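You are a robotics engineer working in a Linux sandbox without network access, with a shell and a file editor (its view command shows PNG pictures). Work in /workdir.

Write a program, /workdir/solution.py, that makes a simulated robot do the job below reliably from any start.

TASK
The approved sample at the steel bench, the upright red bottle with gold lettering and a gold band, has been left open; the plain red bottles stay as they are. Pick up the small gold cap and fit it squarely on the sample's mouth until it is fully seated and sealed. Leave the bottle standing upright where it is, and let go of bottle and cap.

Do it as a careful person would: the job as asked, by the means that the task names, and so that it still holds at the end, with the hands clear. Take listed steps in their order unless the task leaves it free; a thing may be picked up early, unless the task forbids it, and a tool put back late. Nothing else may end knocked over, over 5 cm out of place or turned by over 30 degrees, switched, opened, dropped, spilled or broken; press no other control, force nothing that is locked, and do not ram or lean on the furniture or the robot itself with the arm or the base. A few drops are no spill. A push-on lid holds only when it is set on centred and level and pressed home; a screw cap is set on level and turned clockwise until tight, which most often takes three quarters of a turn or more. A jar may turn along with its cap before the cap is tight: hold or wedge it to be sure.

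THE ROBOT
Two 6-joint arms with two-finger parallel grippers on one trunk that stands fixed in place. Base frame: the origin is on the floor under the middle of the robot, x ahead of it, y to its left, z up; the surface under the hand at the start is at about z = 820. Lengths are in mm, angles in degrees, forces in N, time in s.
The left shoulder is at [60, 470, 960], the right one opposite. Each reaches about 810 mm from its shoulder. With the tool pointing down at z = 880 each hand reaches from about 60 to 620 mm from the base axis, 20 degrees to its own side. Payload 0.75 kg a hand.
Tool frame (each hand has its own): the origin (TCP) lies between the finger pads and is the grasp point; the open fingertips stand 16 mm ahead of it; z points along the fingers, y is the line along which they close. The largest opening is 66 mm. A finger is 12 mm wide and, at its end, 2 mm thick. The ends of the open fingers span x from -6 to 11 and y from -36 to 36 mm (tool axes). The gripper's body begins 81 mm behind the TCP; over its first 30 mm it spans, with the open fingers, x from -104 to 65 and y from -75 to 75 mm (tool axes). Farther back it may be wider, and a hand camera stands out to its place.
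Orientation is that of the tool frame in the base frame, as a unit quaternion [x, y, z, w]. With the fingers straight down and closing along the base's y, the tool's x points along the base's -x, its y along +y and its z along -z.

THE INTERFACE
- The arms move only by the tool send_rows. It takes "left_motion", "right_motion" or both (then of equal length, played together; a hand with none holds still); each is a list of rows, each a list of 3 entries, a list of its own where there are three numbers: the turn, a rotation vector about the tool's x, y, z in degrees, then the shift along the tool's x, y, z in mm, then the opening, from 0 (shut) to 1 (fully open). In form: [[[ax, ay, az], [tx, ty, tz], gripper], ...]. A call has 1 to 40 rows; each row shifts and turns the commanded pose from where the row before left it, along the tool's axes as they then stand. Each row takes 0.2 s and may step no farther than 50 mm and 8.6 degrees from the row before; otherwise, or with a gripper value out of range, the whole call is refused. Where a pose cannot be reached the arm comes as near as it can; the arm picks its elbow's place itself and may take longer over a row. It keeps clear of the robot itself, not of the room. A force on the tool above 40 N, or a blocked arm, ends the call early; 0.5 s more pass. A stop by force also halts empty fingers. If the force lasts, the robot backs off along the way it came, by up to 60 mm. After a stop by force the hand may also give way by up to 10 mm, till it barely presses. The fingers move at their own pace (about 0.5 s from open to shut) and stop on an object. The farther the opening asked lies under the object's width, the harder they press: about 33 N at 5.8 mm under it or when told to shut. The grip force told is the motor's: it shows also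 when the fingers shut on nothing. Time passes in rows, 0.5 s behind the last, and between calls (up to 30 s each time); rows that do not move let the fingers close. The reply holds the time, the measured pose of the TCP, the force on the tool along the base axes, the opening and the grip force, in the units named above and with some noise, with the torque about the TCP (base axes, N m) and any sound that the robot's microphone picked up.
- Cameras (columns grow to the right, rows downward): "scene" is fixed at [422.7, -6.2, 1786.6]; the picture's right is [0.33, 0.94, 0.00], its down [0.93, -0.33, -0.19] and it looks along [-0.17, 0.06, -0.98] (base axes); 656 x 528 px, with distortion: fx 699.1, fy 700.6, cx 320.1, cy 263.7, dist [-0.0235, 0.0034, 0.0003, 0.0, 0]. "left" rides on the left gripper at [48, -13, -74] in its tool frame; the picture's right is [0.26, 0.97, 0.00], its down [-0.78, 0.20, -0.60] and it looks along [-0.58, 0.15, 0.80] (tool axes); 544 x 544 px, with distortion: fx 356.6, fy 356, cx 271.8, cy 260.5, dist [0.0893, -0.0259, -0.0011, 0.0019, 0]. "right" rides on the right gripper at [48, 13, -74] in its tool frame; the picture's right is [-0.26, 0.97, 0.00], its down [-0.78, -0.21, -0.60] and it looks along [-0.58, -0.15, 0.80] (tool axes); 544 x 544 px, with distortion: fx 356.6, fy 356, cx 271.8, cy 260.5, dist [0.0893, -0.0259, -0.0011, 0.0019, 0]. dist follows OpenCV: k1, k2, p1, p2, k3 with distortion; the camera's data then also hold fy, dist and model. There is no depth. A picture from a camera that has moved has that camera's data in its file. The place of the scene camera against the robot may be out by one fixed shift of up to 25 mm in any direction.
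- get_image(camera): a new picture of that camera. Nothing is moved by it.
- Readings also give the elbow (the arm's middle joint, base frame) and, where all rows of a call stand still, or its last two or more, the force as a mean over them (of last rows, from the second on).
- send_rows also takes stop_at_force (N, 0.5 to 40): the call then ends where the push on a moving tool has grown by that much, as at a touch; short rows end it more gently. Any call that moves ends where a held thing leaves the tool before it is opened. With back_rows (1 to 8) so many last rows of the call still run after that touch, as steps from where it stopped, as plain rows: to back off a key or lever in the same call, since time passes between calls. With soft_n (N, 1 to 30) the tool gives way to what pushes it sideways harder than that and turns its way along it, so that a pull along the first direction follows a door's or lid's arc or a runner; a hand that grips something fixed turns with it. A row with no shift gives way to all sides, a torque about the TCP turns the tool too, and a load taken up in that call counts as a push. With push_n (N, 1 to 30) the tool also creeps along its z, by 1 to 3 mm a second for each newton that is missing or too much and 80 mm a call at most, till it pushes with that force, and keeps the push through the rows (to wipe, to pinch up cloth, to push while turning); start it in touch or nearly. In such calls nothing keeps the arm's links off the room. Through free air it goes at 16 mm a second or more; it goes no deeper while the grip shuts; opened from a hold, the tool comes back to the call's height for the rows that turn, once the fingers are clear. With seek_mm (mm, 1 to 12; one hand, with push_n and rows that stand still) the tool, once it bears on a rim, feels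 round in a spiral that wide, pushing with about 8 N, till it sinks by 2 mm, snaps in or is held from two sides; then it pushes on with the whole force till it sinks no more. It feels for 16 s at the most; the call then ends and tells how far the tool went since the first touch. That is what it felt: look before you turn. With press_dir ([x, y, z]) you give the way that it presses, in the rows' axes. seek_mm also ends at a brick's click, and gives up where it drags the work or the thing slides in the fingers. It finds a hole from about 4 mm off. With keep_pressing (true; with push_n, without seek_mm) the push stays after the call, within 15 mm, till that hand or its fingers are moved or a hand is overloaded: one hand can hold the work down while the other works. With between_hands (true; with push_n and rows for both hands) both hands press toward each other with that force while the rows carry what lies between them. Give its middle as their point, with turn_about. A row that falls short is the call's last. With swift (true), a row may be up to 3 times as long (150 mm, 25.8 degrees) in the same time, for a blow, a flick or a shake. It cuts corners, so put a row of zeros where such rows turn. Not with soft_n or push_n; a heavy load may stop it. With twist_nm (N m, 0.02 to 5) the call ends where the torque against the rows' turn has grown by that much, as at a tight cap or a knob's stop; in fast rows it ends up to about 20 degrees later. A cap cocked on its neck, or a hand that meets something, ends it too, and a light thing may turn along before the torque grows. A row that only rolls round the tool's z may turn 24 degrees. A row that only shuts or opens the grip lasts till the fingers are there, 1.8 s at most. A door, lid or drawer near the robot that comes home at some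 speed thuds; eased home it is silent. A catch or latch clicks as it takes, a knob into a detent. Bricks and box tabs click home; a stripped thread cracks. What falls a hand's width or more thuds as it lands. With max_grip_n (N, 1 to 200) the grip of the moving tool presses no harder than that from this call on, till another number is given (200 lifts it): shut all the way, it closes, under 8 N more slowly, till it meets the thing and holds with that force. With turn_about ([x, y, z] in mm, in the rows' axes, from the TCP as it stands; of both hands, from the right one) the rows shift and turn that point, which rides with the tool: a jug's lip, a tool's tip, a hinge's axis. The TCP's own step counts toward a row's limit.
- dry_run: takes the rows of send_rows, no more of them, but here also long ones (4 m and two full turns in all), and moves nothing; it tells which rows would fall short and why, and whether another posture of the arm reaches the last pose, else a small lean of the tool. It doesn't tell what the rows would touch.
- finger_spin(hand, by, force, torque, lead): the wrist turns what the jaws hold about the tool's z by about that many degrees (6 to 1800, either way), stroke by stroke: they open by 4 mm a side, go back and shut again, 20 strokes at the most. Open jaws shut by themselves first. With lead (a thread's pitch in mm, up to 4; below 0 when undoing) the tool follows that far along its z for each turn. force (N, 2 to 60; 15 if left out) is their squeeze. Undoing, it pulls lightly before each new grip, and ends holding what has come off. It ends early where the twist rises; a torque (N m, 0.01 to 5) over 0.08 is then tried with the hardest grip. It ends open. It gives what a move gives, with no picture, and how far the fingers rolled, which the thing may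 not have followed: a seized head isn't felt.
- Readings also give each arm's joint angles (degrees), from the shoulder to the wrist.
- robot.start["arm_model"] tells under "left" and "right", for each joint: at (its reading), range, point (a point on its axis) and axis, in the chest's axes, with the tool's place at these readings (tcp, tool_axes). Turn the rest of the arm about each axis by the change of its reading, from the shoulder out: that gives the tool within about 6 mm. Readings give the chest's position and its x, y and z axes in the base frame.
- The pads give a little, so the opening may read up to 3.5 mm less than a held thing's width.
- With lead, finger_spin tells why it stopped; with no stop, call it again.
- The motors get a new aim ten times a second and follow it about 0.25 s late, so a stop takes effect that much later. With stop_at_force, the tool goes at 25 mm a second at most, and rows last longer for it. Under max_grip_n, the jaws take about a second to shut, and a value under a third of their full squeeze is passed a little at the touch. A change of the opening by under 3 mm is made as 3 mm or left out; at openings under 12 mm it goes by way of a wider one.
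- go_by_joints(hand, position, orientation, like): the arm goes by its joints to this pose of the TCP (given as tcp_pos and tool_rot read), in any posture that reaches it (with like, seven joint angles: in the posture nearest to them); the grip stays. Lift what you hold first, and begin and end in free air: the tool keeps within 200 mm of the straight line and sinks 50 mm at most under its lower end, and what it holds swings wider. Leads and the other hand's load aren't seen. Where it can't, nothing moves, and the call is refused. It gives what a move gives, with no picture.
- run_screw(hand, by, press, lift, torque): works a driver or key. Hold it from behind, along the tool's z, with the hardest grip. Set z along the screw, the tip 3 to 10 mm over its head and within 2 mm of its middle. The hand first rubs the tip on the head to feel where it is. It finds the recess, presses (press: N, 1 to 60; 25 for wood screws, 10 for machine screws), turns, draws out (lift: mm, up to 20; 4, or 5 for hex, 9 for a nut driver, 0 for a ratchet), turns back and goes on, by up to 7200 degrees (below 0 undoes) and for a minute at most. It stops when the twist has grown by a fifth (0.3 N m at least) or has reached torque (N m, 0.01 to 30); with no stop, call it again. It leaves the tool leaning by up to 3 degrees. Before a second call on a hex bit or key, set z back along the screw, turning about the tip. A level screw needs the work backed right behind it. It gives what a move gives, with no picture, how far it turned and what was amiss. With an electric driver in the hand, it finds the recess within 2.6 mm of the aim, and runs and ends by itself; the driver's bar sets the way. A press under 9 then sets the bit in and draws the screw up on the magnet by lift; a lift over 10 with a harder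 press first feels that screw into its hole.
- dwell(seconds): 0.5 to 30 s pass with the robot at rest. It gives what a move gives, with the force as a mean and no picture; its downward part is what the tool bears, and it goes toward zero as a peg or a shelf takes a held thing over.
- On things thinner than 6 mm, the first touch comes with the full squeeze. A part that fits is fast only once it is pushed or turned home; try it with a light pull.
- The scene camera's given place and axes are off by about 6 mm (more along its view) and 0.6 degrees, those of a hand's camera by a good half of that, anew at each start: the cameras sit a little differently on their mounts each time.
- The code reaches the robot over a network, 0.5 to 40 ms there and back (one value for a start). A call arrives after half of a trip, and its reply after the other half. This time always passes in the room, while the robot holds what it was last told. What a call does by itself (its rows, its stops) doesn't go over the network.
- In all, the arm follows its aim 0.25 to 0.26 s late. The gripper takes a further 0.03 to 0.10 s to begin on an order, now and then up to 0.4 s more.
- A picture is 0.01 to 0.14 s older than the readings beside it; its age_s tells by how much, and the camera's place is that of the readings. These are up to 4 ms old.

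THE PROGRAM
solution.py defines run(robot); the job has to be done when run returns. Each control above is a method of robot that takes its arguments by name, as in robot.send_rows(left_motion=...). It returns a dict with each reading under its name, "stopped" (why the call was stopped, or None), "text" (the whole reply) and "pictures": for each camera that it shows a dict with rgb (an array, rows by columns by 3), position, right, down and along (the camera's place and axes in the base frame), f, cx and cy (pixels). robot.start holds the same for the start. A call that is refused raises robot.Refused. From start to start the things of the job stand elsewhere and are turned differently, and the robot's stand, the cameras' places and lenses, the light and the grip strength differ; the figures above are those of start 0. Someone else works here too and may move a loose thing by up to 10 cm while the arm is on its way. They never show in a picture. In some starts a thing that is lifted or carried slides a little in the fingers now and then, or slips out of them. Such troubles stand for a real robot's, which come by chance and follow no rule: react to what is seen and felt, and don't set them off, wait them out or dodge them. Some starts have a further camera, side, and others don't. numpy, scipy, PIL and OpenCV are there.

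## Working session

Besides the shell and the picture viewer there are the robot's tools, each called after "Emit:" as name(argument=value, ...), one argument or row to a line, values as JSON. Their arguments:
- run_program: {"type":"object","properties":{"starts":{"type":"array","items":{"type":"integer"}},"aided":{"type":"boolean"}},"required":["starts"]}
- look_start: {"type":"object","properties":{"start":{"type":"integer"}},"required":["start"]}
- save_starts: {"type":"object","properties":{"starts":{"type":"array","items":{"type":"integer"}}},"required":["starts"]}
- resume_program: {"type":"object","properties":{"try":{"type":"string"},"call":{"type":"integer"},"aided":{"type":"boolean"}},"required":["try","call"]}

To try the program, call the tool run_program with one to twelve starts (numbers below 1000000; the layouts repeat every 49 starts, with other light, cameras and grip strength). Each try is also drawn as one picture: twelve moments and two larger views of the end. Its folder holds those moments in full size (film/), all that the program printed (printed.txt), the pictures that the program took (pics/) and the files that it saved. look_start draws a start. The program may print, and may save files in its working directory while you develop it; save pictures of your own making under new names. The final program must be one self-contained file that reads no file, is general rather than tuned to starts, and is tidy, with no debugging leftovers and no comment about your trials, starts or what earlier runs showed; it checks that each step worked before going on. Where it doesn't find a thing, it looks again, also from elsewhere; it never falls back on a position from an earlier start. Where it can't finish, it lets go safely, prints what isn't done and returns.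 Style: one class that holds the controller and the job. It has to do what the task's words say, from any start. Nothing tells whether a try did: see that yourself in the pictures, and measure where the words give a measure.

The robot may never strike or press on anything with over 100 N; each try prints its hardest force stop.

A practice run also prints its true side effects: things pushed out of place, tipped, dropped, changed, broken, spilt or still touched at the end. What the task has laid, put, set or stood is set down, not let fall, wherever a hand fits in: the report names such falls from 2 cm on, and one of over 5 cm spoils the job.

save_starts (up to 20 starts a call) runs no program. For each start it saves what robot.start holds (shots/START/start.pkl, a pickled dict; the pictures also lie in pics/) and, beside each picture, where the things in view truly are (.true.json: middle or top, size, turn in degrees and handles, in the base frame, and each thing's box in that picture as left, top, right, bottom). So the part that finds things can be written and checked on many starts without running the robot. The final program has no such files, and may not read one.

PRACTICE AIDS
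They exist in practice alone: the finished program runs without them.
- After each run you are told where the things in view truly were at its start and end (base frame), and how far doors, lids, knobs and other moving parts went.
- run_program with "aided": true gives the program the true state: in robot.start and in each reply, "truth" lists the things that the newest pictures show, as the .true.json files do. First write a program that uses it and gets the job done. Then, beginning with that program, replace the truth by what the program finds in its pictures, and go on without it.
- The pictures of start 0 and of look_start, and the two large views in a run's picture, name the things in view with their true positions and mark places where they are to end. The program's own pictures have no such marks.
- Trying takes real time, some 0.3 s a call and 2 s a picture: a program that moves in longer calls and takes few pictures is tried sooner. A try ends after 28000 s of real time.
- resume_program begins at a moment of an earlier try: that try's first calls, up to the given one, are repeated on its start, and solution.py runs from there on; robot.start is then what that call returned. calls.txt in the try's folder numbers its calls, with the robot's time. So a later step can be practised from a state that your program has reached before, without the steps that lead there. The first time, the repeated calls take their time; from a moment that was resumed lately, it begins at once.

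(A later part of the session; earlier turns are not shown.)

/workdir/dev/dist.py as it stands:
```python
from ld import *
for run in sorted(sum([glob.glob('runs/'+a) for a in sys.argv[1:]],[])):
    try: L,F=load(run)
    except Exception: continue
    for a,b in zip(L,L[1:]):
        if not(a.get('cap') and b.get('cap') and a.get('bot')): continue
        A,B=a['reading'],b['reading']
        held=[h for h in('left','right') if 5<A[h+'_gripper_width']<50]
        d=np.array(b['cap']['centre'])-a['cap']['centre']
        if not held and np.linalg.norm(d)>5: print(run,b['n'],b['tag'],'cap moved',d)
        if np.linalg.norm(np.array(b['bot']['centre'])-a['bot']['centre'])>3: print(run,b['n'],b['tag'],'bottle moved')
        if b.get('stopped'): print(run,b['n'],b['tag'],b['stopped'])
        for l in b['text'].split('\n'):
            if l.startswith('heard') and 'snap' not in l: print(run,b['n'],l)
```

Emit:
run_program(
  starts=[20,27,28,29,30,33,34,35,36,38,39,81],
  aided=true,
)

```text
start 20: the program ran to its end; ended at 77 s after 58 calls; force stops 0; side effects: none; picture: runs/017_start20/film.png
truly, at the start (base frame, mm): approved sample bottle middle [390.0, -54.0, 942.0], turned -90.0 degrees; bench scale tare button middle [294.0, -109.0, 839.0], slid to -0.0 (shut 0.0, open 2.0); bench scale middle [380.0, -54.0, 829.0], turned -90.0 degrees; gold bottle cap middle [450.0, 146.0, 833.0], turned -90.0 degrees
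truly, at the end (base frame, mm): approved sample bottle middle [390.0, -54.0, 942.0], turned -89.0 degrees; gold bottle cap middle [390.0, -54.0, 1037.0], turned -106.0 degrees; bench scale tare button middle [294.0, -109.0, 839.0], slid to -0.0 (shut 0.0, open 2.0); bench scale middle [380.0, -54.0, 829.0], turned -90.0 degrees; plain red bottle middle [575.0, 366.0, 924.0], turned -10.0 degrees; gold band decal middle [533.0, -305.0, 820.0], its own corners [[517.0, -231.0, 820.0], [523.0, -381.0, 820.0], [549.0, -380.0, 820.0], [543.0, -230.0, 820.0]], 100% lying open
truly, parts that move: bench scale tare button slides from 0 (shut) to 2 (open) mm: -0 at the start, -0 to -0 on the way, -0 at the end; conveyor main switch turns from 0 (shut) to 90 (open) degrees: 90 at the start, 90 to 90 on the way, 90 at the end; speed dial turns from 0 (shut) to 180 (open) degrees: 90 at the start, 90 to 90 on the way, 90 at the end; green start key slides from 0 (shut) to 6 (open) mm: -0 at the start, -0 to -0 on the way, -0 at the end
Done: the cap is seated on the sample.
END t 77.3 calls 59 snapped True dips O presses 0 TRUE rel [  0.    0.  -22.5] tilt 0 0 maxtilt 1 stops 0

start 27: the program ran to its end; ended at 74 s after 56 calls; force stops 0; side effects: none; picture: runs/017_start27/film.png
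truly, at the start (base frame, mm): approved sample bottle middle [390.0, -41.0, 942.0], turned -90.0 degrees; bench scale tare button middle [294.0, -96.0, 839.0], slid to -0.0 (shut 0.0, open 2.0); bench scale middle [380.0, -41.0, 829.0], turned -90.0 degrees; gold bottle cap middle [450.0, 159.0, 833.0], turned -90.0 degrees; gold band decal middle [533.0, -205.0, 820.0], its own corners [[517.0, -130.0, 820.0], [523.0, -280.0, 820.0], [549.0, -280.0, 820.0], [543.0, -130.0, 820.0]], 100% lying open
truly, at the end (base frame, mm): approved sample bottle middle [390.0, -41.0, 942.0], turned -90.0 degrees; gold bottle cap middle [390.0, -41.0, 1037.0], turned -111.0 degrees; bench scale tare button middle [294.0, -96.0, 839.0], slid to -0.0 (shut 0.0, open 2.0); bench scale middle [380.0, -41.0, 829.0], turned -90.0 degrees; plain red bottle middle [575.0, 379.0, 924.0], turned -10.0 degrees; gold band decal middle [533.0, -205.0, 820.0], its own corners [[517.0, -130.0, 820.0], [523.0, -280.0, 820.0], [549.0, -280.0, 820.0], [543.0, -130.0, 820.0]], 100% lying open
truly, parts that move: bench scale tare button slides from 0 (shut) to 2 (open) mm: -0 at the start, -0 to -0 on the way, -0 at the end; conveyor main switch turns from 0 (shut) to 90 (open) degrees: 90 at the start, 90 to 90 on the way, 90 at the end; speed dial turns from 0 (shut) to 180 (open) degrees: 90 at the start, 90 to 90 on the way, 90 at the end; green start key slides from 0 (shut) to 6 (open) mm: -0 at the start, -0 to -0 on the way, -0 at the end; red stop key slides from 0 (shut) to 6 (open) mm: -0 at the start, -0 to -0 on the way, -0 at the end; emergency stop slides from 0 (shut) to 9 (open) mm: 0 at the start, 0 to 0 on the way, 0 at the end
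Done: the cap is seated on the sample.
END t 73.7 calls 57 snapped True dips O presses 0 TRUE rel [  0.    0.  -22.5] tilt 0 0 maxtilt 0 stops 0

start 28: the program ran to its end; ended at 74 s after 56 calls; force stops 0; side effects: none; picture: runs/017_start28/film.png
truly, at the start (base frame, mm): approved sample bottle middle [440.0, 44.0, 942.0], turned -90.0 degrees; gold bottle cap middle [500.0, 244.0, 833.0], turned -90.0 degrees; bench scale tare button middle [344.0, -11.0, 839.0], slid to -0.0 (shut 0.0, open 2.0); bench scale middle [430.0, 44.0, 829.0], turned -90.0 degrees
truly, at the end (base frame, mm): approved sample bottle middle [440.0, 44.0, 942.0], turned -89.0 degrees; gold bottle cap middle [440.0, 44.0, 1037.0], turned -107.0 degrees; bench scale tare button middle [344.0, -11.0, 839.0], slid to -0.0 (shut 0.0, open 2.0); bench scale middle [430.0, 44.0, 829.0], turned -90.0 degrees
truly, parts that move: bench scale tare button slides from 0 (shut) to 2 (open) mm: -0 at the start, -0 to -0 on the way, -0 at the end; conveyor main switch turns from 0 (shut) to 90 (open) degrees: 90 at the start, 90 to 90 on the way, 90 at the end
Done: the cap is seated on the sample.
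END t 73.9 calls 57 snapped True dips O presses 0 TRUE rel [  0.    0.  -22.5] tilt 0 0 maxtilt 0 stops 0

start 29: the program ran to its end; ended at 82 s after 62 calls; force stops 0; side effects: none; picture: runs/017_start29/film.png
truly, at the start (base frame, mm): approved sample bottle middle [440.0, -5.0, 942.0], turned -90.0 degrees; bench scale tare button middle [344.0, -60.0, 839.0], slid to -0.0 (shut 0.0, open 2.0); bench scale middle [430.0, -5.0, 829.0], turned -90.0 degrees; gold bottle cap middle [500.0, 195.0, 833.0], turned -90.0 degrees
truly, at the end (base frame, mm): approved sample bottle middle [440.0, -5.0, 942.0], turned -90.0 degrees; gold bottle cap middle [440.0, -5.0, 1037.0], turned -112.0 degrees; bench scale tare button middle [344.0, -60.0, 839.0], slid to -0.0 (shut 0.0, open 2.0)
truly, parts that move: bench scale tare button slides from 0 (shut) to 2 (open) mm: -0 at the start, -0 to -0 on the way, -0 at the end; conveyor main switch turns from 0 (shut) to 90 (open) degrees: 90 at the start, 90 to 90 on the way, 90 at the end; speed dial turns from 0 (shut) to 180 (open) degrees: 90 at the start, 90 to 90 on the way, 90 at the end
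Done: the cap is seated on the sample.
END t 81.8 calls 63 snapped True dips O presses 0 TRUE rel [  0.    0.  -22.5] tilt 0 0 maxtilt 0 stops 0

start 30: the program ran to its end; ended at 77 s after 59 calls; force stops 0; side effects: none; picture: runs/017_start30/film.png
truly, at the start (base frame, mm): approved sample bottle middle [440.0, 92.0, 942.0], turned -90.0 degrees; gold bottle cap middle [500.0, 292.0, 833.0], turned -90.0 degrees; bench scale middle [430.0, 92.0, 829.0], turned -90.0 degrees; bench scale tare button middle [344.0, 37.0, 839.0], slid to -0.0 (shut 0.0, open 2.0); plain red bottle middle [625.0, 512.0, 924.0], turned -10.0 degrees; green rubber squeegee middle [610.0, 402.0, 822.0], turned -102.0 degrees
truly, at the end (base frame, mm): approved sample bottle middle [440.0, 92.0, 942.0], turned -90.0 degrees; gold bottle cap middle [440.0, 92.0, 1037.0], turned -111.0 degrees; bench scale tare button middle [344.0, 37.0, 839.0], slid to -0.0 (shut 0.0, open 2.0); bench scale middle [430.0, 92.0, 829.0], turned -90.0 degrees
truly, parts that move: bench scale tare button slides from 0 (shut) to 2 (open) mm: -0 at the start, -0 to -0 on the way, -0 at the end; conveyor main switch turns from 0 (shut) to 90 (open) degrees: 90 at the start, 90 to 90 on the way, 90 at the end; speed dial turns from 0 (shut) to 180 (open) degrees: 90 at the start, 90 to 90 on the way, 90 at the end
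Done: the cap is seated on the sample.
END t 76.8 calls 60 snapped True dips O presses 0 TRUE rel [  0.    0.  -22.5] tilt 0 0 maxtilt 0 stops 0

start 33: the program ran to its end; ended at 137 s after 116 calls; force stops 0; side effects: none; picture: runs/017_start33/film.png
truly, at the start (base frame, mm): approved sample bottle middle [340.0, -45.0, 942.0], turned -90.0 degrees; bench scale tare button middle [244.0, -100.0, 839.0], slid to -0.0 (shut 0.0, open 2.0); bench scale middle [330.0, -45.0, 829.0], turned -90.0 degrees; gold bottle cap middle [400.0, 155.0, 833.0], turned -90.0 degrees; gold band decal middle [483.0, -255.0, 820.0], its own corners [[467.0, -181.0, 820.0], [473.0, -331.0, 820.0], [499.0, -330.0, 820.0], [493.0, -180.0, 820.0]], 100% lying open; plain red bottle middle [525.0, 375.0, 924.0], turned -10.0 degrees; green rubber squeegee middle [510.0, 265.0, 822.0], turned -102.0 degrees; steel water bowl middle [585.0, 105.0, 850.0], turned -90.0 degrees; gold band decal middle [526.0, -255.0, 820.0], its own corners [[513.0, -180.0, 820.0], [513.0, -330.0, 820.0], [539.0, -330.0, 820.0], [539.0, -180.0, 820.0]], 100% lying open
truly, at the end (base frame, mm): approved sample bottle middle [339.0, -45.0, 942.0], turned -90.0 degrees; gold bottle cap middle [339.0, -45.0, 1037.0], turned -115.0 degrees; bench scale tare button middle [244.0, -100.0, 839.0], slid to -0.0 (shut 0.0, open 2.0); plain red bottle middle [525.0, 375.0, 924.0], turned -10.0 degrees; bench scale middle [330.0, -45.0, 829.0], turned -90.0 degrees; gold band decal middle [483.0, -255.0, 820.0], its own corners [[467.0, -181.0, 820.0], [473.0, -331.0, 820.0], [499.0, -330.0, 820.0], [493.0, -180.0, 820.0]], 100% lying open; green rubber squeegee middle [510.0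, 265.0, 822.0], turned -102.0 degrees; gold band decal middle [526.0, -255.0, 820.0], its own corners [[513.0, -180.0, 820.0], [513.0, -330.0, 820.0], [539.0, -330.0, 820.0], [539.0, -180.0, 820.0]], 100% lying open; film with spare decals middle [528.0, -285.0, 820.0], its own corners [[460.0, -165.0, 820.0], [460.0, -405.0, 820.0], [595.0, -405.0, 820.0], [595.0, -165.0, 820.0]], 100% lying open
truly, parts that move: bench scale tare button slides from 0 (shut) to 2 (open) mm: -0 at the start, -0 to -0 on the way, -0 at the end; conveyor main switch turns from 0 (shut) to 90 (open) degrees: 90 at the start, 90 to 90 on the way, 90 at the end; speed dial turns from 0 (shut) to 180 (open) degrees: 90 at the start, 90 to 90 on the way, 90 at the end; green start key slides from 0 (shut) to 6 (open) mm: -0 at the start, -0 to -0 on the way, -0 at the end
Setback: it found no way there; nothing moved
Done: the cap is seated on the sample.
END t 136.6 calls 116 snapped True dips O presses 1 TRUE rel [  0.    0.  -22.5] tilt 0 0 maxtilt 0 stops 0

start 34: the program ran to its end; ended at 78 s after 64 calls; force stops 0; side effects: none; picture: runs/017_start34/film.png
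truly, at the start (base frame, mm): approved sample bottle middle [390.0, -14.0, 942.0], turned -90.0 degrees; bench scale tare button middle [294.0, -69.0, 839.0], slid to -0.0 (shut 0.0, open 2.0); bench scale middle [380.0, -14.0, 829.0], turned -90.0 degrees; gold bottle cap middle [450.0, 186.0, 833.0], turned -90.0 degrees
truly, at the end (base frame, mm): approved sample bottle middle [390.0, -14.0, 942.0], turned -90.0 degrees; gold bottle cap middle [390.0, -14.0, 1037.0], turned -110.0 degrees; bench scale tare button middle [294.0, -69.0, 839.0], slid to -0.0 (shut 0.0, open 2.0); bench scale middle [380.0, -14.0, 829.0], turned -90.0 degrees; plain red bottle middle [575.0, 406.0, 924.0], turned -10.0 degrees; gold band decal middle [533.0, -255.0, 820.0], its own corners [[517.0, -181.0, 820.0], [523.0, -331.0, 820.0], [549.0, -330.0, 820.0], [543.0, -180.0, 820.0]], 100% lying open
truly, parts that move: bench scale tare button slides from 0 (shut) to 2 (open) mm: -0 at the start, -0 to -0 on the way, -0 at the end; conveyor main switch turns from 0 (shut) to 90 (open) degrees: 90 at the start, 90 to 90 on the way, 90 at the end; speed dial turns from 0 (shut) to 180 (open) degrees: 90 at the start, 90 to 90 on the way, 90 at the end
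Done: the cap is seated on the sample.
END t 77.8 calls 65 snapped True dips O presses 0 TRUE rel [  0.    0.  -22.5] tilt 0 0 maxtilt 0 stops 0

start 35: the program ran to its end; ended at 129 s after 99 calls; force stops 0; side effects: none; picture: runs/017_start35/film.png
truly, at the start (base frame, mm): approved sample bottle middle [440.0, -29.0, 942.0], turned -90.0 degrees; bench scale tare button middle [344.0, -84.0, 839.0], slid to -0.0 (shut 0.0, open 2.0); bench scale middle [430.0, -29.0, 829.0], turned -90.0 degrees; gold bottle cap middle [500.0, 171.0, 833.0], turned -90.0 degrees
truly, at the end (base frame, mm): approved sample bottle middle [440.0, -29.0, 942.0], turned -90.0 degrees; gold bottle cap middle [440.0, -29.0, 1037.0], turned -117.0 degrees; bench scale tare button middle [344.0, -84.0, 839.0], slid to -0.0 (shut 0.0, open 2.0); bench scale middle [430.0, -29.0, 829.0], turned -90.0 degrees
truly, parts that move: bench scale tare button slides from 0 (shut) to 2 (open) mm: -0 at the start, -0 to -0 on the way, -0 at the end; conveyor main switch turns from 0 (shut) to 90 (open) degrees: 90 at the start, 90 to 90 on the way, 90 at the end; speed dial turns from 0 (shut) to 180 (open) degrees: 90 at the start, 90 to 90 on the way, 90 at the end; green start key slides from 0 (shut) to 6 (open) mm: -0 at the start, -0 to -0 on the way, -0 at the end; red stop key slides from 0 (shut) to 6 (open) mm: -0 at the start, -0 to -0 on the way, -0 at the end; emergency stop slides from 0 (shut) to 9 (open) mm: 0 at the start, 0 to 0 on the way, 0 at the end
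Done: the cap is seated on the sample.
END t 128.8 calls 100 snapped True dips O presses 2 TRUE rel [  0.    0.  -22.5] tilt 0 0 maxtilt 0 stops 0

start 36: the program ran to its end; ended at 75 s after 59 calls; force stops 0; side effects: none; picture: runs/017_start36/film.png
truly, at the start (base frame, mm): approved sample bottle middle [390.0, 39.0, 942.0], turned -90.0 degrees; gold bottle cap middle [450.0, 239.0, 833.0], turned -90.0 degrees; bench scale middle [380.0, 39.0, 829.0], turned -90.0 degrees; bench scale tare button middle [294.0, -16.0, 839.0], slid to -0.0 (shut 0.0, open 2.0); square gold decal middle [486.0, -693.0, 827.0], its own corners [[477.0, -672.0, 829.0], [464.0, -701.0, 826.0], [494.0, -714.0, 825.0], [507.0, -685.0, 828.0]], 100% lying open
truly, at the end (base frame, mm): approved sample bottle middle [390.0, 39.0, 942.0], turned -90.0 degrees; gold bottle cap middle [390.0, 39.0, 1037.0], turned -108.0 degrees; bench scale tare button middle [294.0, -16.0, 839.0], slid to -0.0 (shut 0.0, open 2.0); bench scale middle [380.0, 39.0, 829.0], turned -90.0 degrees; gold band decal middle [533.0, -205.0, 820.0], its own corners [[517.0, -130.0, 820.0], [523.0, -280.0, 820.0], [549.0, -280.0, 820.0], [543.0, -130.0, 820.0]], 100% lying open
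truly, parts that move: bench scale tare button slides from 0 (shut) to 2 (open) mm: -0 at the start, -0 to -0 on the way, -0 at the end; conveyor main switch turns from 0 (shut) to 90 (open) degrees: 90 at the start, 90 to 90 on the way, 90 at the end; speed dial turns from 0 (shut) to 180 (open) degrees: 90 at the start, 90 to 90 on the way, 90 at the end
Done: the cap is seated on the sample.
END t 74.8 calls 60 snapped True dips O presses 0 TRUE rel [  0.    0.  -22.5] tilt 0 0 maxtilt 0 stops 0

start 38: the program ran to its end; ended at 74 s after 57 calls; force stops 0; side effects: none; picture: runs/017_start38/film.png
truly, at the start (base frame, mm): approved sample bottle middle [390.0, -64.0, 942.0], turned -90.0 degrees; bench scale tare button middle [294.0, -119.0, 839.0], slid to -0.0 (shut 0.0, open 2.0); bench scale middle [380.0, -64.0, 829.0], turned -90.0 degrees; gold bottle cap middle [450.0, 136.0, 833.0], turned -90.0 degrees; gold band decal middle [533.0, -255.0, 820.0], its own corners [[517.0, -181.0, 820.0], [523.0, -331.0, 820.0], [549.0, -330.0, 820.0], [543.0, -180.0, 820.0]], 100% lying open
truly, at the end (base frame, mm): approved sample bottle middle [390.0, -64.0, 942.0], turned -90.0 degrees; gold bottle cap middle [390.0, -64.0, 1037.0], turned -109.0 degrees; bench scale tare button middle [294.0, -119.0, 839.0], slid to -0.0 (shut 0.0, open 2.0); bench scale middle [380.0, -64.0, 829.0], turned -90.0 degrees; plain red bottle middle [575.0, 356.0, 924.0], turned -10.0 degrees; gold band decal middle [533.0, -255.0, 820.0], its own corners [[517.0, -181.0, 820.0], [523.0, -331.0, 820.0], [549.0, -330.0, 820.0], [543.0, -180.0, 820.0]], 100% lying open
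truly, parts that move: bench scale tare button slides from 0 (shut) to 2 (open) mm: -0 at the start, -0 to -0 on the way, -0 at the end; conveyor main switch turns from 0 (shut) to 90 (open) degrees: 90 at the start, 90 to 90 on the way, 90 at the end; speed dial turns from 0 (shut) to 180 (open) degrees: 90 at the start, 90 to 90 on the way, 90 at the end; green start key slides from 0 (shut) to 6 (open) mm: -0 at the start, -0 to -0 on the way, -0 at the end; red stop key slides from 0 (shut) to 6 (open) mm: -0 at the start, -0 to -0 on the way, -0 at the end
Done: the cap is seated on the sample.
END t 73.6 calls 58 snapped True dips O presses 0 TRUE rel [  0.    0.  -22.5] tilt 0 0 maxtilt 0 stops 0

start 39: the program ran to its end; ended at 109 s after 84 calls; force stops 0; side effects: none; picture: runs/017_start39/film.png
truly, at the start (base frame, mm): approved sample bottle middle [440.0, -46.0, 942.0], turned -90.0 degrees; bench scale tare button middle [344.0, -101.0, 839.0], slid to -0.0 (shut 0.0, open 2.0); bench scale middle [430.0, -46.0, 829.0], turned -90.0 degrees; gold bottle cap middle [500.0, 154.0, 833.0], turned -90.0 degrees; plain red bottle middle [625.0, 374.0, 924.0], turned -10.0 degrees
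truly, at the end (base frame, mm): approved sample bottle middle [440.0, -46.0, 942.0], turned -90.0 degrees; gold bottle cap middle [440.0, -46.0, 1037.0], turned -109.0 degrees; bench scale tare button middle [344.0, -101.0, 839.0], slid to -0.0 (shut 0.0, open 2.0); bench scale middle [430.0, -46.0, 829.0], turned -90.0 degrees
truly, parts that move: bench scale tare button slides from 0 (shut) to 2 (open) mm: -0 at the start, -0 to -0 on the way, -0 at the end; conveyor main switch turns from 0 (shut) to 90 (open) degrees: 90 at the start, 90 to 90 on the way, 90 at the end; speed dial turns from 0 (shut) to 180 (open) degrees: 90 at the start, 90 to 90 on the way, 90 at the end; green start key slides from 0 (shut) to 6 (open) mm: -0 at the start, -0 to -0 on the way, -0 at the end
Done: the cap is seated on the sample.
END t 109.0 calls 85 snapped True dips O presses 1 TRUE rel [  0.    0.  -22.5] tilt 0 0 maxtilt 1 stops 0

start 81: the program ran to its end; ended at 490 s after 352 calls; force stops 0; side effects: none; picture: runs/017_start81/film.png
truly, at the start (base frame, mm): approved sample bottle middle [407.0, -150.0, 942.0], turned -90.0 degrees; bench scale tare button middle [311.0, -205.0, 839.0], slid to -0.0 (shut 0.0, open 2.0); bench scale middle [397.0, -150.0, 829.0], turned -90.0 degrees; gold bottle cap middle [467.0, 50.0, 833.0], turned -90.0 degrees; plain red bottle middle [592.0, 270.0, 924.0], turned -10.0 degrees; gold band decal middle [583.0, -255.0, 820.0], its own corners [[567.0, -181.0, 820.0], [573.0, -331.0, 820.0], [599.0, -330.0, 820.0], [593.0, -180.0, 820.0]], 100% lying open
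truly, at the end (base frame, mm): approved sample bottle middle [407.0, -150.0, 942.0], turned -90.0 degrees; gold bottle cap middle [407.0, -150.0, 1037.0], turned -96.0 degrees; bench scale tare button middle [311.0, -205.0, 839.0], slid to -0.0 (shut 0.0, open 2.0); bench scale middle [397.0, -150.0, 829.0], turned -90.0 degrees; plain red bottle middle [592.0, 270.0, 924.0], turned -10.0 degrees
truly, parts that move: bench scale tare button slides from 0 (shut) to 2 (open) mm: -0 at the start, -0 to -0 on the way, -0 at the end; conveyor main switch turns from 0 (shut) to 90 (open) degrees: 90 at the start, 90 to 90 on the way, 90 at the end; speed dial turns from 0 (shut) to 180 (open) degrees: 90 at the start, 90 to 90 on the way, 90 at the end; green start key slides from 0 (shut) to 6 (open) mm: -0 at the start, -0 to -0 on the way, -0 at the end; red stop key slides from 0 (shut) to 6 (open) mm: -0 at the start, -0 to -0 on the way, -0 at the end; emergency stop slides from 0 (shut) to 9 (open) mm: 0 at the start, 0 to 0 on the way, 0 at the end; water spray trigger turns from 0 (shut) to 20 (open) degrees: -0 at the start, -0 to -0 on the way, -0 at the end
Setback: the cap slipped out of the fingers
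Setback: the gold cap is not found
Setback: the gold cap is not found
Setback: the gold cap is not found
Setback: the gold cap is not found
Setback: the gold cap is not found
Setback: the gold cap is not found
Setback: the gold cap is not found
Setback: the gold cap is not found
Not done: the cap is not on the sample.
END t 490.3 calls 353 snapped True dips O presses 0 TRUE rel [  0.    0.  -22.5] tilt 0 0 maxtilt 1 stops 1
```

```bash
cd /workdir; python3 dev/dist.py '017*'; python3 dev/st.py '017*'; python3 dev/ld.py runs/017_start81 74 100 | cut -c1-270
```

```text
runs/017_start27 16 set_opening<pick<fetch_cap cap moved [-6. -8.  1.]
runs/017_start29 20 set_opening<pick<fetch_cap cap moved [-9. -9.  1.]
runs/017_start30 16 set_opening<pick<fetch_cap cap moved [-3. -7.  1.]
runs/017_start81 53 move<rise<set_on stopped in row 5 (right hand): the held thing left the tool; the commanded pose is now the measured one
017_start20   l look [-1.5 -0.3 9.4] T [-0.5 -0.8 9.5] entry [-0.3 -0.2] T [0.3 -1.4 -2.5] tilt 2 2 end [0.8 -0.5 -21.5] steps 6 16
017_start27   l look [0.3 0.8 8.3] T [0.5 0.8 8.5] entry [-0.2 -0.0] T [0.0 0.0 0.5] tilt 1 1 end [0.0 0.0 -21.5] steps 3 13
017_start28   l look [0.4 0.5 9.0] T [0.0 0.0 10.5] entry [-0.8 -0.2] T [-1.3 -1.5 2.5] tilt 2 2 end [0.1 -1.4 -21.5] steps 3 14
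017_start29   l look [-0.1 0.6 9.2] T [0.0 0.0 9.5] entry [-0.2 -0.0] T [-0.6 -0.8 0.5] tilt 1 1 end [0.8 -0.6 -21.5] steps 3 13
017_start30   l look [-0.7 0.0 8.7] T [-0.7 -0.7 8.5] entry [0.0 -0.3] T [-0.0 -1.4 -1.5] tilt 2 2 end [0.0 0.0 -21.5] steps 4 14
017_start33   l look [0.1 0.4 9.5] T [0.0 0.0 9.5] entry [-0.1 0.3] T [0.0 0.0 -0.5] tilt 1 1 end [-0.5 -0.9 -21.5] steps 3 12
017_start34   l look [-1.0 0.5 8.8] T [-1.4 -0.3 8.5] entry [0.2 -0.2] T [0.8 -0.6 -0.5] tilt 3 3 end [0.8 -0.6 -22.5] steps 15 25
017_start35   l look [0.2 -0.7 9.6] T [0.8 -0.6 9.5] entry [-0.1 0.2] T [0.6 0.8 -1.5] tilt 1 1 end [1.4 0.2 -21.5] steps 5 14
017_start36   l look [0.5 -1.4 5.1] T [-0.4 -2.2 6.5] entry [-0.1 0.3] T [-1.4 -0.2 1.5] tilt 3 4 end [0.8 -0.6 -21.5] steps 3 14
017_start38   l look [0.5 -0.2 9.7] T [0.9 -0.5 9.5] entry [-0.6 -0.1] T [0.0 0.0 -0.5] tilt 1 1 end [1.4 0.4 -21.5] steps 3 13
017_start39   l look [0.7 0.1 6.5] T [1.4 0.2 6.5] entry [0.1 0.1] T [0.8 -0.6 -0.5] tilt 1 1 end [1.4 0.2 -21.5] steps 4 14
017_start81   r look [-0.2 -0.9 9.7] T [0.0 0.0 8.5] entry [0.4 -0.2] T [0.7 0.7 -0.5] tilt 2 2 end [-0.1 1.4 -21.5] steps 5 16
mean [-0.15 -0.04 -0.01 -0.41 -0.11 0.29 -0.12] rms [0.36 0.20 0.73 0.85 0.51 0.56 0.71]
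74 r move<set_on [361.8 -190.1 1097.8] F[10 12 6] L0 w34 lag[0.5 -0.6 -0.2 -0.3 0.5 -0.9] T[-45.0 -43.0 29.5] 4 0
75 l move<travel [278.2 37.8 1123.0] F[-6 15 -9] L-4 w66 lag[-0.1 0.1 -0.1 -0.0 -0.7 -0.1] T[-45.0 -43.0 29.5] 4 0
   76 r gold [363.8 -190.7 1075.6] ax[0.0 -0.8] 0.84
   77 l red [412.0 -161.1 1055.0] ax[-7.5 -1.4] 0.79
   77 l gold [360.1 -201.1 1077.3] ax[-8.5 2.1] 0.67
  CMP [-48.6 -39.2 29.8] [-1.0 3.5] T[-45.0 -43.0 29.5] 4 0
78 r move<centre [409.1 -151.3 1087.7] F[-10 -8 -5] L-2 w34 lag[0.2 1.2 -1.3 -0.2 0.5 -0.4] T[-1.0 -3.0 16.5] 3 0
   79 r gold [409.9 -151.7 1064.5] ax[0.1 -1.9] 0.83
   79 r neck [410.4 -146.4 1047.5] ax[0.6 -3.8] 1.69
   80 l red [412.0 -161.3 1055.0] ax[-7.5 -1.5] 0.78
   80 l gold [407.2 -162.3 1072.1] ax[-7.6 2.0] 0.62
  CMP [-0.7 -4.0 17.3] [-0.3 2.7] T[-1.0 -3.0 16.5] 3 0
81 r move<centre [411.1 -149.2 1086.3] F[12 13 5] L-0 w34 lag[0.7 -0.8 0.0 -0.1 0.1 -1.1] T[0.0 0.0 14.5] 2 0
   82 r gold [411.7 -148.5 1063.1] ax[0.7 -4.5] 0.83
   82 r neck [411.1 -146.7 1048.1] ax[0.6 -3.8] 1.92
  CMP [0.7 -0.8 15.4] [0.3 -0.2] T[0.0 0.0 14.5] 2 0
83 r lower<dip [411.0 -148.9 1085.3] F[-0 -0 7] L6 w34 lag[0.6 1.0 -0.1 -0.2 0.4 -1.2] T[0.0 0.0 13.5] 2 0
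84 r lower<dip [411.2 -148.7 1083.2] F[1 1 8] L7 w34 lag[0.6 1.0 -0.0 -0.3 0.5 -1.1] T[1.0 0.0 11.5] 2 0
85 r lower<dip [411.1 -148.9 1080.4] F[1 1 6] L6 w34 lag[0.7 1.0 0.2 -0.3 0.2 -1.0] T[0.0 0.0 8.5] 2 0
   86 r gold [411.9 -148.5 1057.5] ax[0.9 -4.6] 0.83
   86 r neck [411.6 -147.2 1047.9] ax[1.3 -4.0] 1.91
  CMP [0.4 -0.8 9.7] [0.2 -0.4] T[0.0 0.0 8.5] 2 0
87 r lower<dip [411.3 -149.0 1076.8] F[2 0 7] L6 w34 lag[0.7 0.9 0.2 -0.3 -0.0 -1.0] T[0.0 0.0 5.5] 1 0
88 r lower<dip [410.9 -148.6 1073.3] F[3 0 7] L6 w34 lag[0.8 0.9 0.2 -0.3 0.0 -0.9] T[0.0 0.0 1.5] 1 0
89 r lower<dip [410.9 -148.6 1073.2] F[3 1 7] L6 w34 lag[0.8 0.9 0.2 -0.3 -0.0 -0.9] T[0.0 0.0 1.5] 1 0
90 r lower<dip [410.9 -148.6 1073.2] F[2 1 7] L6 w34 lag[0.9 0.9 0.2 -0.3 -0.1 -0.9] T[0.0 0.0 1.5] 1 0
91 r lower<dip [411.0 -147.9 1071.0] F[-0 -1 2] L2 w34 lag[0.8 0.8 -0.2 -0.0 0.5 -0.8] T[0.0 1.0 -0.5] 2 0
92 r lower<dip [410.3 -147.8 1069.9] F[4 -0 8] L6 w34 lag[0.8 0.9 -0.0 -0.1 0.3 -0.8] T[-1.0 1.0 -1.5] 2 0
93 r lower<dip [410.2 -148.0 1067.6] F[3 1 8] L7 w34 lag[0.7 1.0 -0.0 -0.1 0.3 -0.7] T[-1.0 1.0 -4.5] 2 0
94 r lower<dip [410.6 -147.8 1064.8] F[2 1 8] L7 w34 lag[0.6 1.0 0.1 -0.2 0.2 -0.6] T[-1.0 1.0 -6.5] 2 0
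95 r lower<dip [410.2 -148.1 1061.7] F[2 1 8] L6 w34 lag[0.6 1.0 -0.0 -0.2 0.3 -0.6] T[-1.0 1.0 -9.5] 2 0
96 r lower<dip [410.4 -148.1 1058.7] F[1 0 7] L6 w34 lag[0.7 1.0 0.2 -0.2 -0.1 -0.6] T[-1.0 1.0 -12.5] 2 0
97 r lower<dip [410.8 -148.1 1055.7] F[2 1 7] L6 w34 lag[0.7 1.0 0.1 -0.1 0.1 -0.6] T[-1.0 1.0 -15.5] 2 0
98 r lower<dip [410.3 -148.5 1053.3] F[2 1 8] L7 w34 lag[0.7 1.1 -0.0 -0.1 0.2 -0.6] T[-1.0 1.0 -18.5] 2 0
99 r lower<dip [410.9 -147.9 1051.0] F[1 0 8] L6 w34 lag[0.7 1.0 0.3 -0.1 -0.1 -0.6] T[-1.0 1.0 -20.5] 2 0
```

```bash
cd /workdir; python3 dev/ld.py runs/017_start81 48 74 | grep -v ' 0\.[012][0-9]$' | cut -c1-270;echo; python3 dev/ld.py runs/017_start81 100 150 | grep -v 'move<'| cut -c1-200; python3 dev/ld.py runs/017_start29 8 23 | cut -c1-200
```

```text
   48 r gold [396.2 84.6 820.1] ax[3.2 -3.1] 0.76
49 r move<approach [384.5 70.5 853.5] F[-9 -18 4] L1 w66 lag[-0.0 -0.4 -0.6 0.2 -0.3 -0.1] T[-19.0 237.0 -226.5] 0 0
   50 r gold [395.7 85.3 820.9] ax[3.2 -3.1] 0.73
51 r move<pick [395.4 83.9 842.1] F[-10 -19 4] L1 w66 lag[-0.1 -0.3 -1.2 0.0 0.3 -0.1] T[-19.0 237.0 -226.5] 0 0
52 r set_opening<pick [395.6 83.9 842.3] F[-10 -19 3] L-1 w34 lag[0.0 -0.3 -1.1 -0.1 0.1 -0.5] T[-18.0 236.0 -225.5] 0 0
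53 r move<rise [376.5 48.0 961.2] F[-1 -2 -1] L-1 w0 lag[0.5 -16.0 -7.6 -1.9 20.5 -1.4] T[-35.0 211.0 -226.5] 0 0 stopped in row 5 (right hand): the held thing left the tool; the commanded pose is now the measured one
54 r let_go<stand_clear [376.5 47.9 961.2] F[-2 -4 -6] L-6 w0 lag[-0.0 -0.9 -0.7 -0.2 -0.0 -0.1] T[-35.0 211.0 -226.5] 0 0
55 r set_opening<let_go [376.6 47.8 961.3] F[2 3 -5] L-6 w66 lag[-0.0 -0.9 -0.7 -0.4 -0.0 0.1] T[-35.0 211.0 -226.5] 0 0
56 r move<let_go [377.3 48.7 1000.8] F[1 1 -8] L-8 w66 lag[-0.0 -1.4 -0.8 -0.3 0.3 -0.1] T[-35.0 211.0 -226.5] 0 0
57 r move<rise [352.2 3.6 1114.0] F[3 5 -6] L-7 w66 lag[0.3 -1.0 -1.1 -0.2 0.4 -0.2] T[-35.0 211.0 -226.5] 0 0
58 r move<travel [232.6 -267.2 1145.4] F[4 8 5] L-0 w66 lag[0.8 0.1 -0.3 0.2 0.7 -1.3] T[-35.0 211.0 -226.5] 0 0
60 r move<travel [291.5 -221.0 1103.9] F[-1 1 8] L6 w66 lag[0.3 1.3 -0.1 0.1 0.3 -0.9] T[-35.0 211.0 -226.5] 0 0
   61 r red [410.4 -145.8 1043.9] ax[1.7 -4.0] 0.84
   capped False square False lettering 0.198
63 r move<travel [256.5 -53.5 1110.0] F[-6 -18 -12] L-5 w66 lag[-0.0 1.1 -1.1 -0.0 0.7 -0.1] T[-35.0 211.0 -226.5] 0 0
64 r move<travel [275.4 -18.1 903.9] F[0 1 6] L6 w66 lag[-0.1 1.3 -0.1 0.2 -0.1 -0.0] T[-35.0 211.0 -226.5] 0 0
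   65 r gold [375.9 58.5 816.5] ax[3.0 -2.5] 0.78
66 r move<approach [335.7 23.9 874.9] F[-5 -16 4] L1 w66 lag[0.3 1.0 -0.7 0.1 0.0 0.1] T[-35.0 211.0 -226.5] 0 0
   67 r gold [377.0 57.3 817.0] ax[3.2 -2.8] 0.77
68 r move<approach [361.9 47.8 850.2] F[-9 -18 3] L-1 w66 lag[-0.2 0.7 -0.2 0.1 0.1 -0.0] T[-35.0 211.0 -226.5] 0 0
   69 r gold [377.6 57.9 818.0] ax[3.1 -3.0] 0.75
70 r move<pick [376.6 57.7 840.7] F[-9 -19 3] L-1 w66 lag[-0.2 0.8 -0.5 0.0 0.1 -0.0] T[-35.0 211.0 -226.5] 0 0
71 r set_opening<pick [378.6 59.0 842.3] F[-3 -5 6] L4 w34 lag[-0.1 0.7 -0.2 0.3 0.4 0.0] T[-34.0 211.0 -224.5] 1 0
72 r move<rise [332.5 -17.3 1102.4] F[1 -1 -10] L-9 w34 lag[0.2 -0.9 -1.3 -0.3 0.9 -0.3] T[-75.0 131.0 35.5] 1 0
   73 r gold [333.5 -17.4 1079.9] ax[2.9 -2.6] 0.86

100 r lower<dip [411.6 -147.5 1050.1] F[5 4 12] L10 w33 lag[0.8 1.1 0.3 -0.2 0.3 -0.7] T[-1.0 1.0 -21.5] 1 0
101 r lower<dip [411.4 -147.0 1049.9] F[6 6 13] L11 w33 lag[0.8 1.2 0.6 0.1 0.4 -0.9] T[-1.0 1.0 -21.5] 1 0
102 r lower<dip [411.7 -147.5 1049.3] F[8 4 14] L12 w33 lag[0.7 1.3 0.7 0.0 0.7 -0.6] T[-1.0 1.0 -21.5] 2 0
   103 r gold [411.0 -148.5 1026.8] ax[1.9 -2.3] 0.79
104 r bear_down<set_on [411.9 -147.8 1049.3] F[-2 -2 9] L9 w33 lag[0.5 1.5 -0.2 -0.2 1.0 -0.8] T[-1.0 1.0 -21.5] 2 0
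105 r bear_down<set_on [412.0 -148.5 1048.4] F[1 -0 12] L12 w33 lag[0.5 1.9 0.3 -0.2 1.2 -0.4] T[-1.0 0.0 -21.5] 2 0
106 r bear_down<set_on [410.6 -148.5 1047.1] F[1 1 14] L15 w33 lag[0.6 2.3 0.7 -0.4 1.2 -0.7] T[-1.0 -1.0 -22.5] 1 1 heard: snap
107 r let_go<set_on [411.0 -148.9 1047.2] F[-3 -3 -5] L-4 w33 lag[0.5 0.1 -0.5 -0.4 0.4 -0.6] T[-2.0 0.0 -22.5] 1 1
108 r set_opening<let_go [411.0 -149.1 1047.1] F[-3 -5 -6] L-4 w66 lag[0.5 0.1 -0.6 -0.3 0.3 -0.5] T[0.0 0.0 -22.5] 0 0
   115 r red [412.0 -142.4 1010.9] ax[-2.0 -6.4] 0.59
   115 r gold [418.6 -140.0 994.0] ax[-10.1 -7.2] 0.29
   115 r gold [408.0 -145.5 1021.4] ax[1.9 -3.6] 0.92
   capped False square False lettering 0.221
   120 r gold [336.4 -235.6 888.4] ax[-1.5 3.9] 0.31
   120 r gold [329.3 -233.3 913.8] ax[0.2 -0.1] 0.32
   133 r gold [614.1 -397.9 810.4] ax[-0.5 7.0] 0.28
   133 r gold [638.3 -397.2 833.0] ax[0.5 0.4] 0.10
   144 r red [411.3 -142.2 1009.5] ax[-2.0 -6.3] 0.59
   144 r gold [417.9 -138.9 992.7] ax[-8.9 -7.9] 0.28
   144 r gold [407.1 -145.4 1021.2] ax[2.0 -3.8] 0.92
   capped False square False lettering 0.223
   149 r gold [335.5 -236.5 888.7] ax[-0.3 3.3] 0.31
   149 r gold [329.6 -233.0 914.2] ax[-0.7 -0.2] 0.31
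8 l move<travel [350.4 239.5 1108.6] F[-10 7 -8] L-4 w66 lag[0.6 -0.2 -0.7 0.0 -0.4 -0.4] T[60.0 200.0 -226.5] 0 0
9 l move<travel [350.3 243.2 903.7] F[2 -3 8] L7 w66 lag[0.1 0.1 0.1 -0.4 -0.5 -0.1] T[60.0 200.0 -226.5] 0 0
   10 l gold [499.4 208.1 808.3] ax[1.7 2.6] 0.90
   10 l gold [505.4 207.5 830.3] ax[0.2 -1.1] 0.11
11 l Jmove<approach [452.6 237.4 865.3] F[4 -2 7] L7 w66 lag[0.2 -0.1 0.2 0.2 -0.7 -0.1] T[60.0 200.0 -226.5] 0 0
   12 l gold [507.4 200.5 813.9] ax[2.6 4.3] 0.82
   12 l gold [508.8 202.2 834.1] ax[0.2 0.4] 0.11
13 l move<approach [493.1 209.4 846.7] F[-12 7 3] L1 w66 lag[-0.1 -0.5 -0.4 0.2 -0.1 -0.0] T[60.0 200.0 -226.5] 0 0
   14 l gold [505.7 197.9 814.3] ax[2.8 4.3] 0.78
   14 l gold [507.3 199.7 839.2] ax[1.3 2.6] 0.05
15 l move<pick [506.0 198.8 840.8] F[-13 10 9] L5 w66 lag[-0.2 0.2 -0.7 0.0 -0.2 0.1] T[60.0 200.0 -226.5] 0 0
16 l move<pick [506.3 198.4 840.7] F[-12 10 9] L5 w66 lag[-0.2 0.5 -0.7 0.3 -0.5 -0.1] T[60.0 200.0 -226.5] 0 0
17 l move<pick [506.9 197.3 840.9] F[-11 9 13] L9 w66 lag[-0.2 0.6 -0.8 0.4 -0.0 -0.2] T[60.0 200.0 -226.5] 0 0
18 l move<pick [507.1 197.2 840.7] F[-0 1 14] L13 w65 lag[-0.3 0.8 0.3 0.6 -0.1 0.1] T[60.0 200.0 -226.5] 0 0
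19 l move<pick [507.1 197.3 840.5] F[-3 1 13] L12 w65 lag[-0.4 0.9 0.3 0.7 0.3 0.3] T[60.0 200.0 -226.5] 0 0
20 l set_opening<pick [501.4 188.6 839.2] F[-5 -2 12] L11 w33 lag[0.8 0.8 0.2 0.7 0.6 0.1] T[51.0 191.0 -225.5] 1 0
21 l Jmove<rise [501.7 188.2 1101.8] F[1 1 -10] L-10 w33 lag[-0.1 -2.1 -0.9 0.1 -0.0 -0.1] T[54.0 195.0 36.5] 4 0
   22 l gold [495.8 188.7 1077.4] ax[1.0 1.9] 0.74
```

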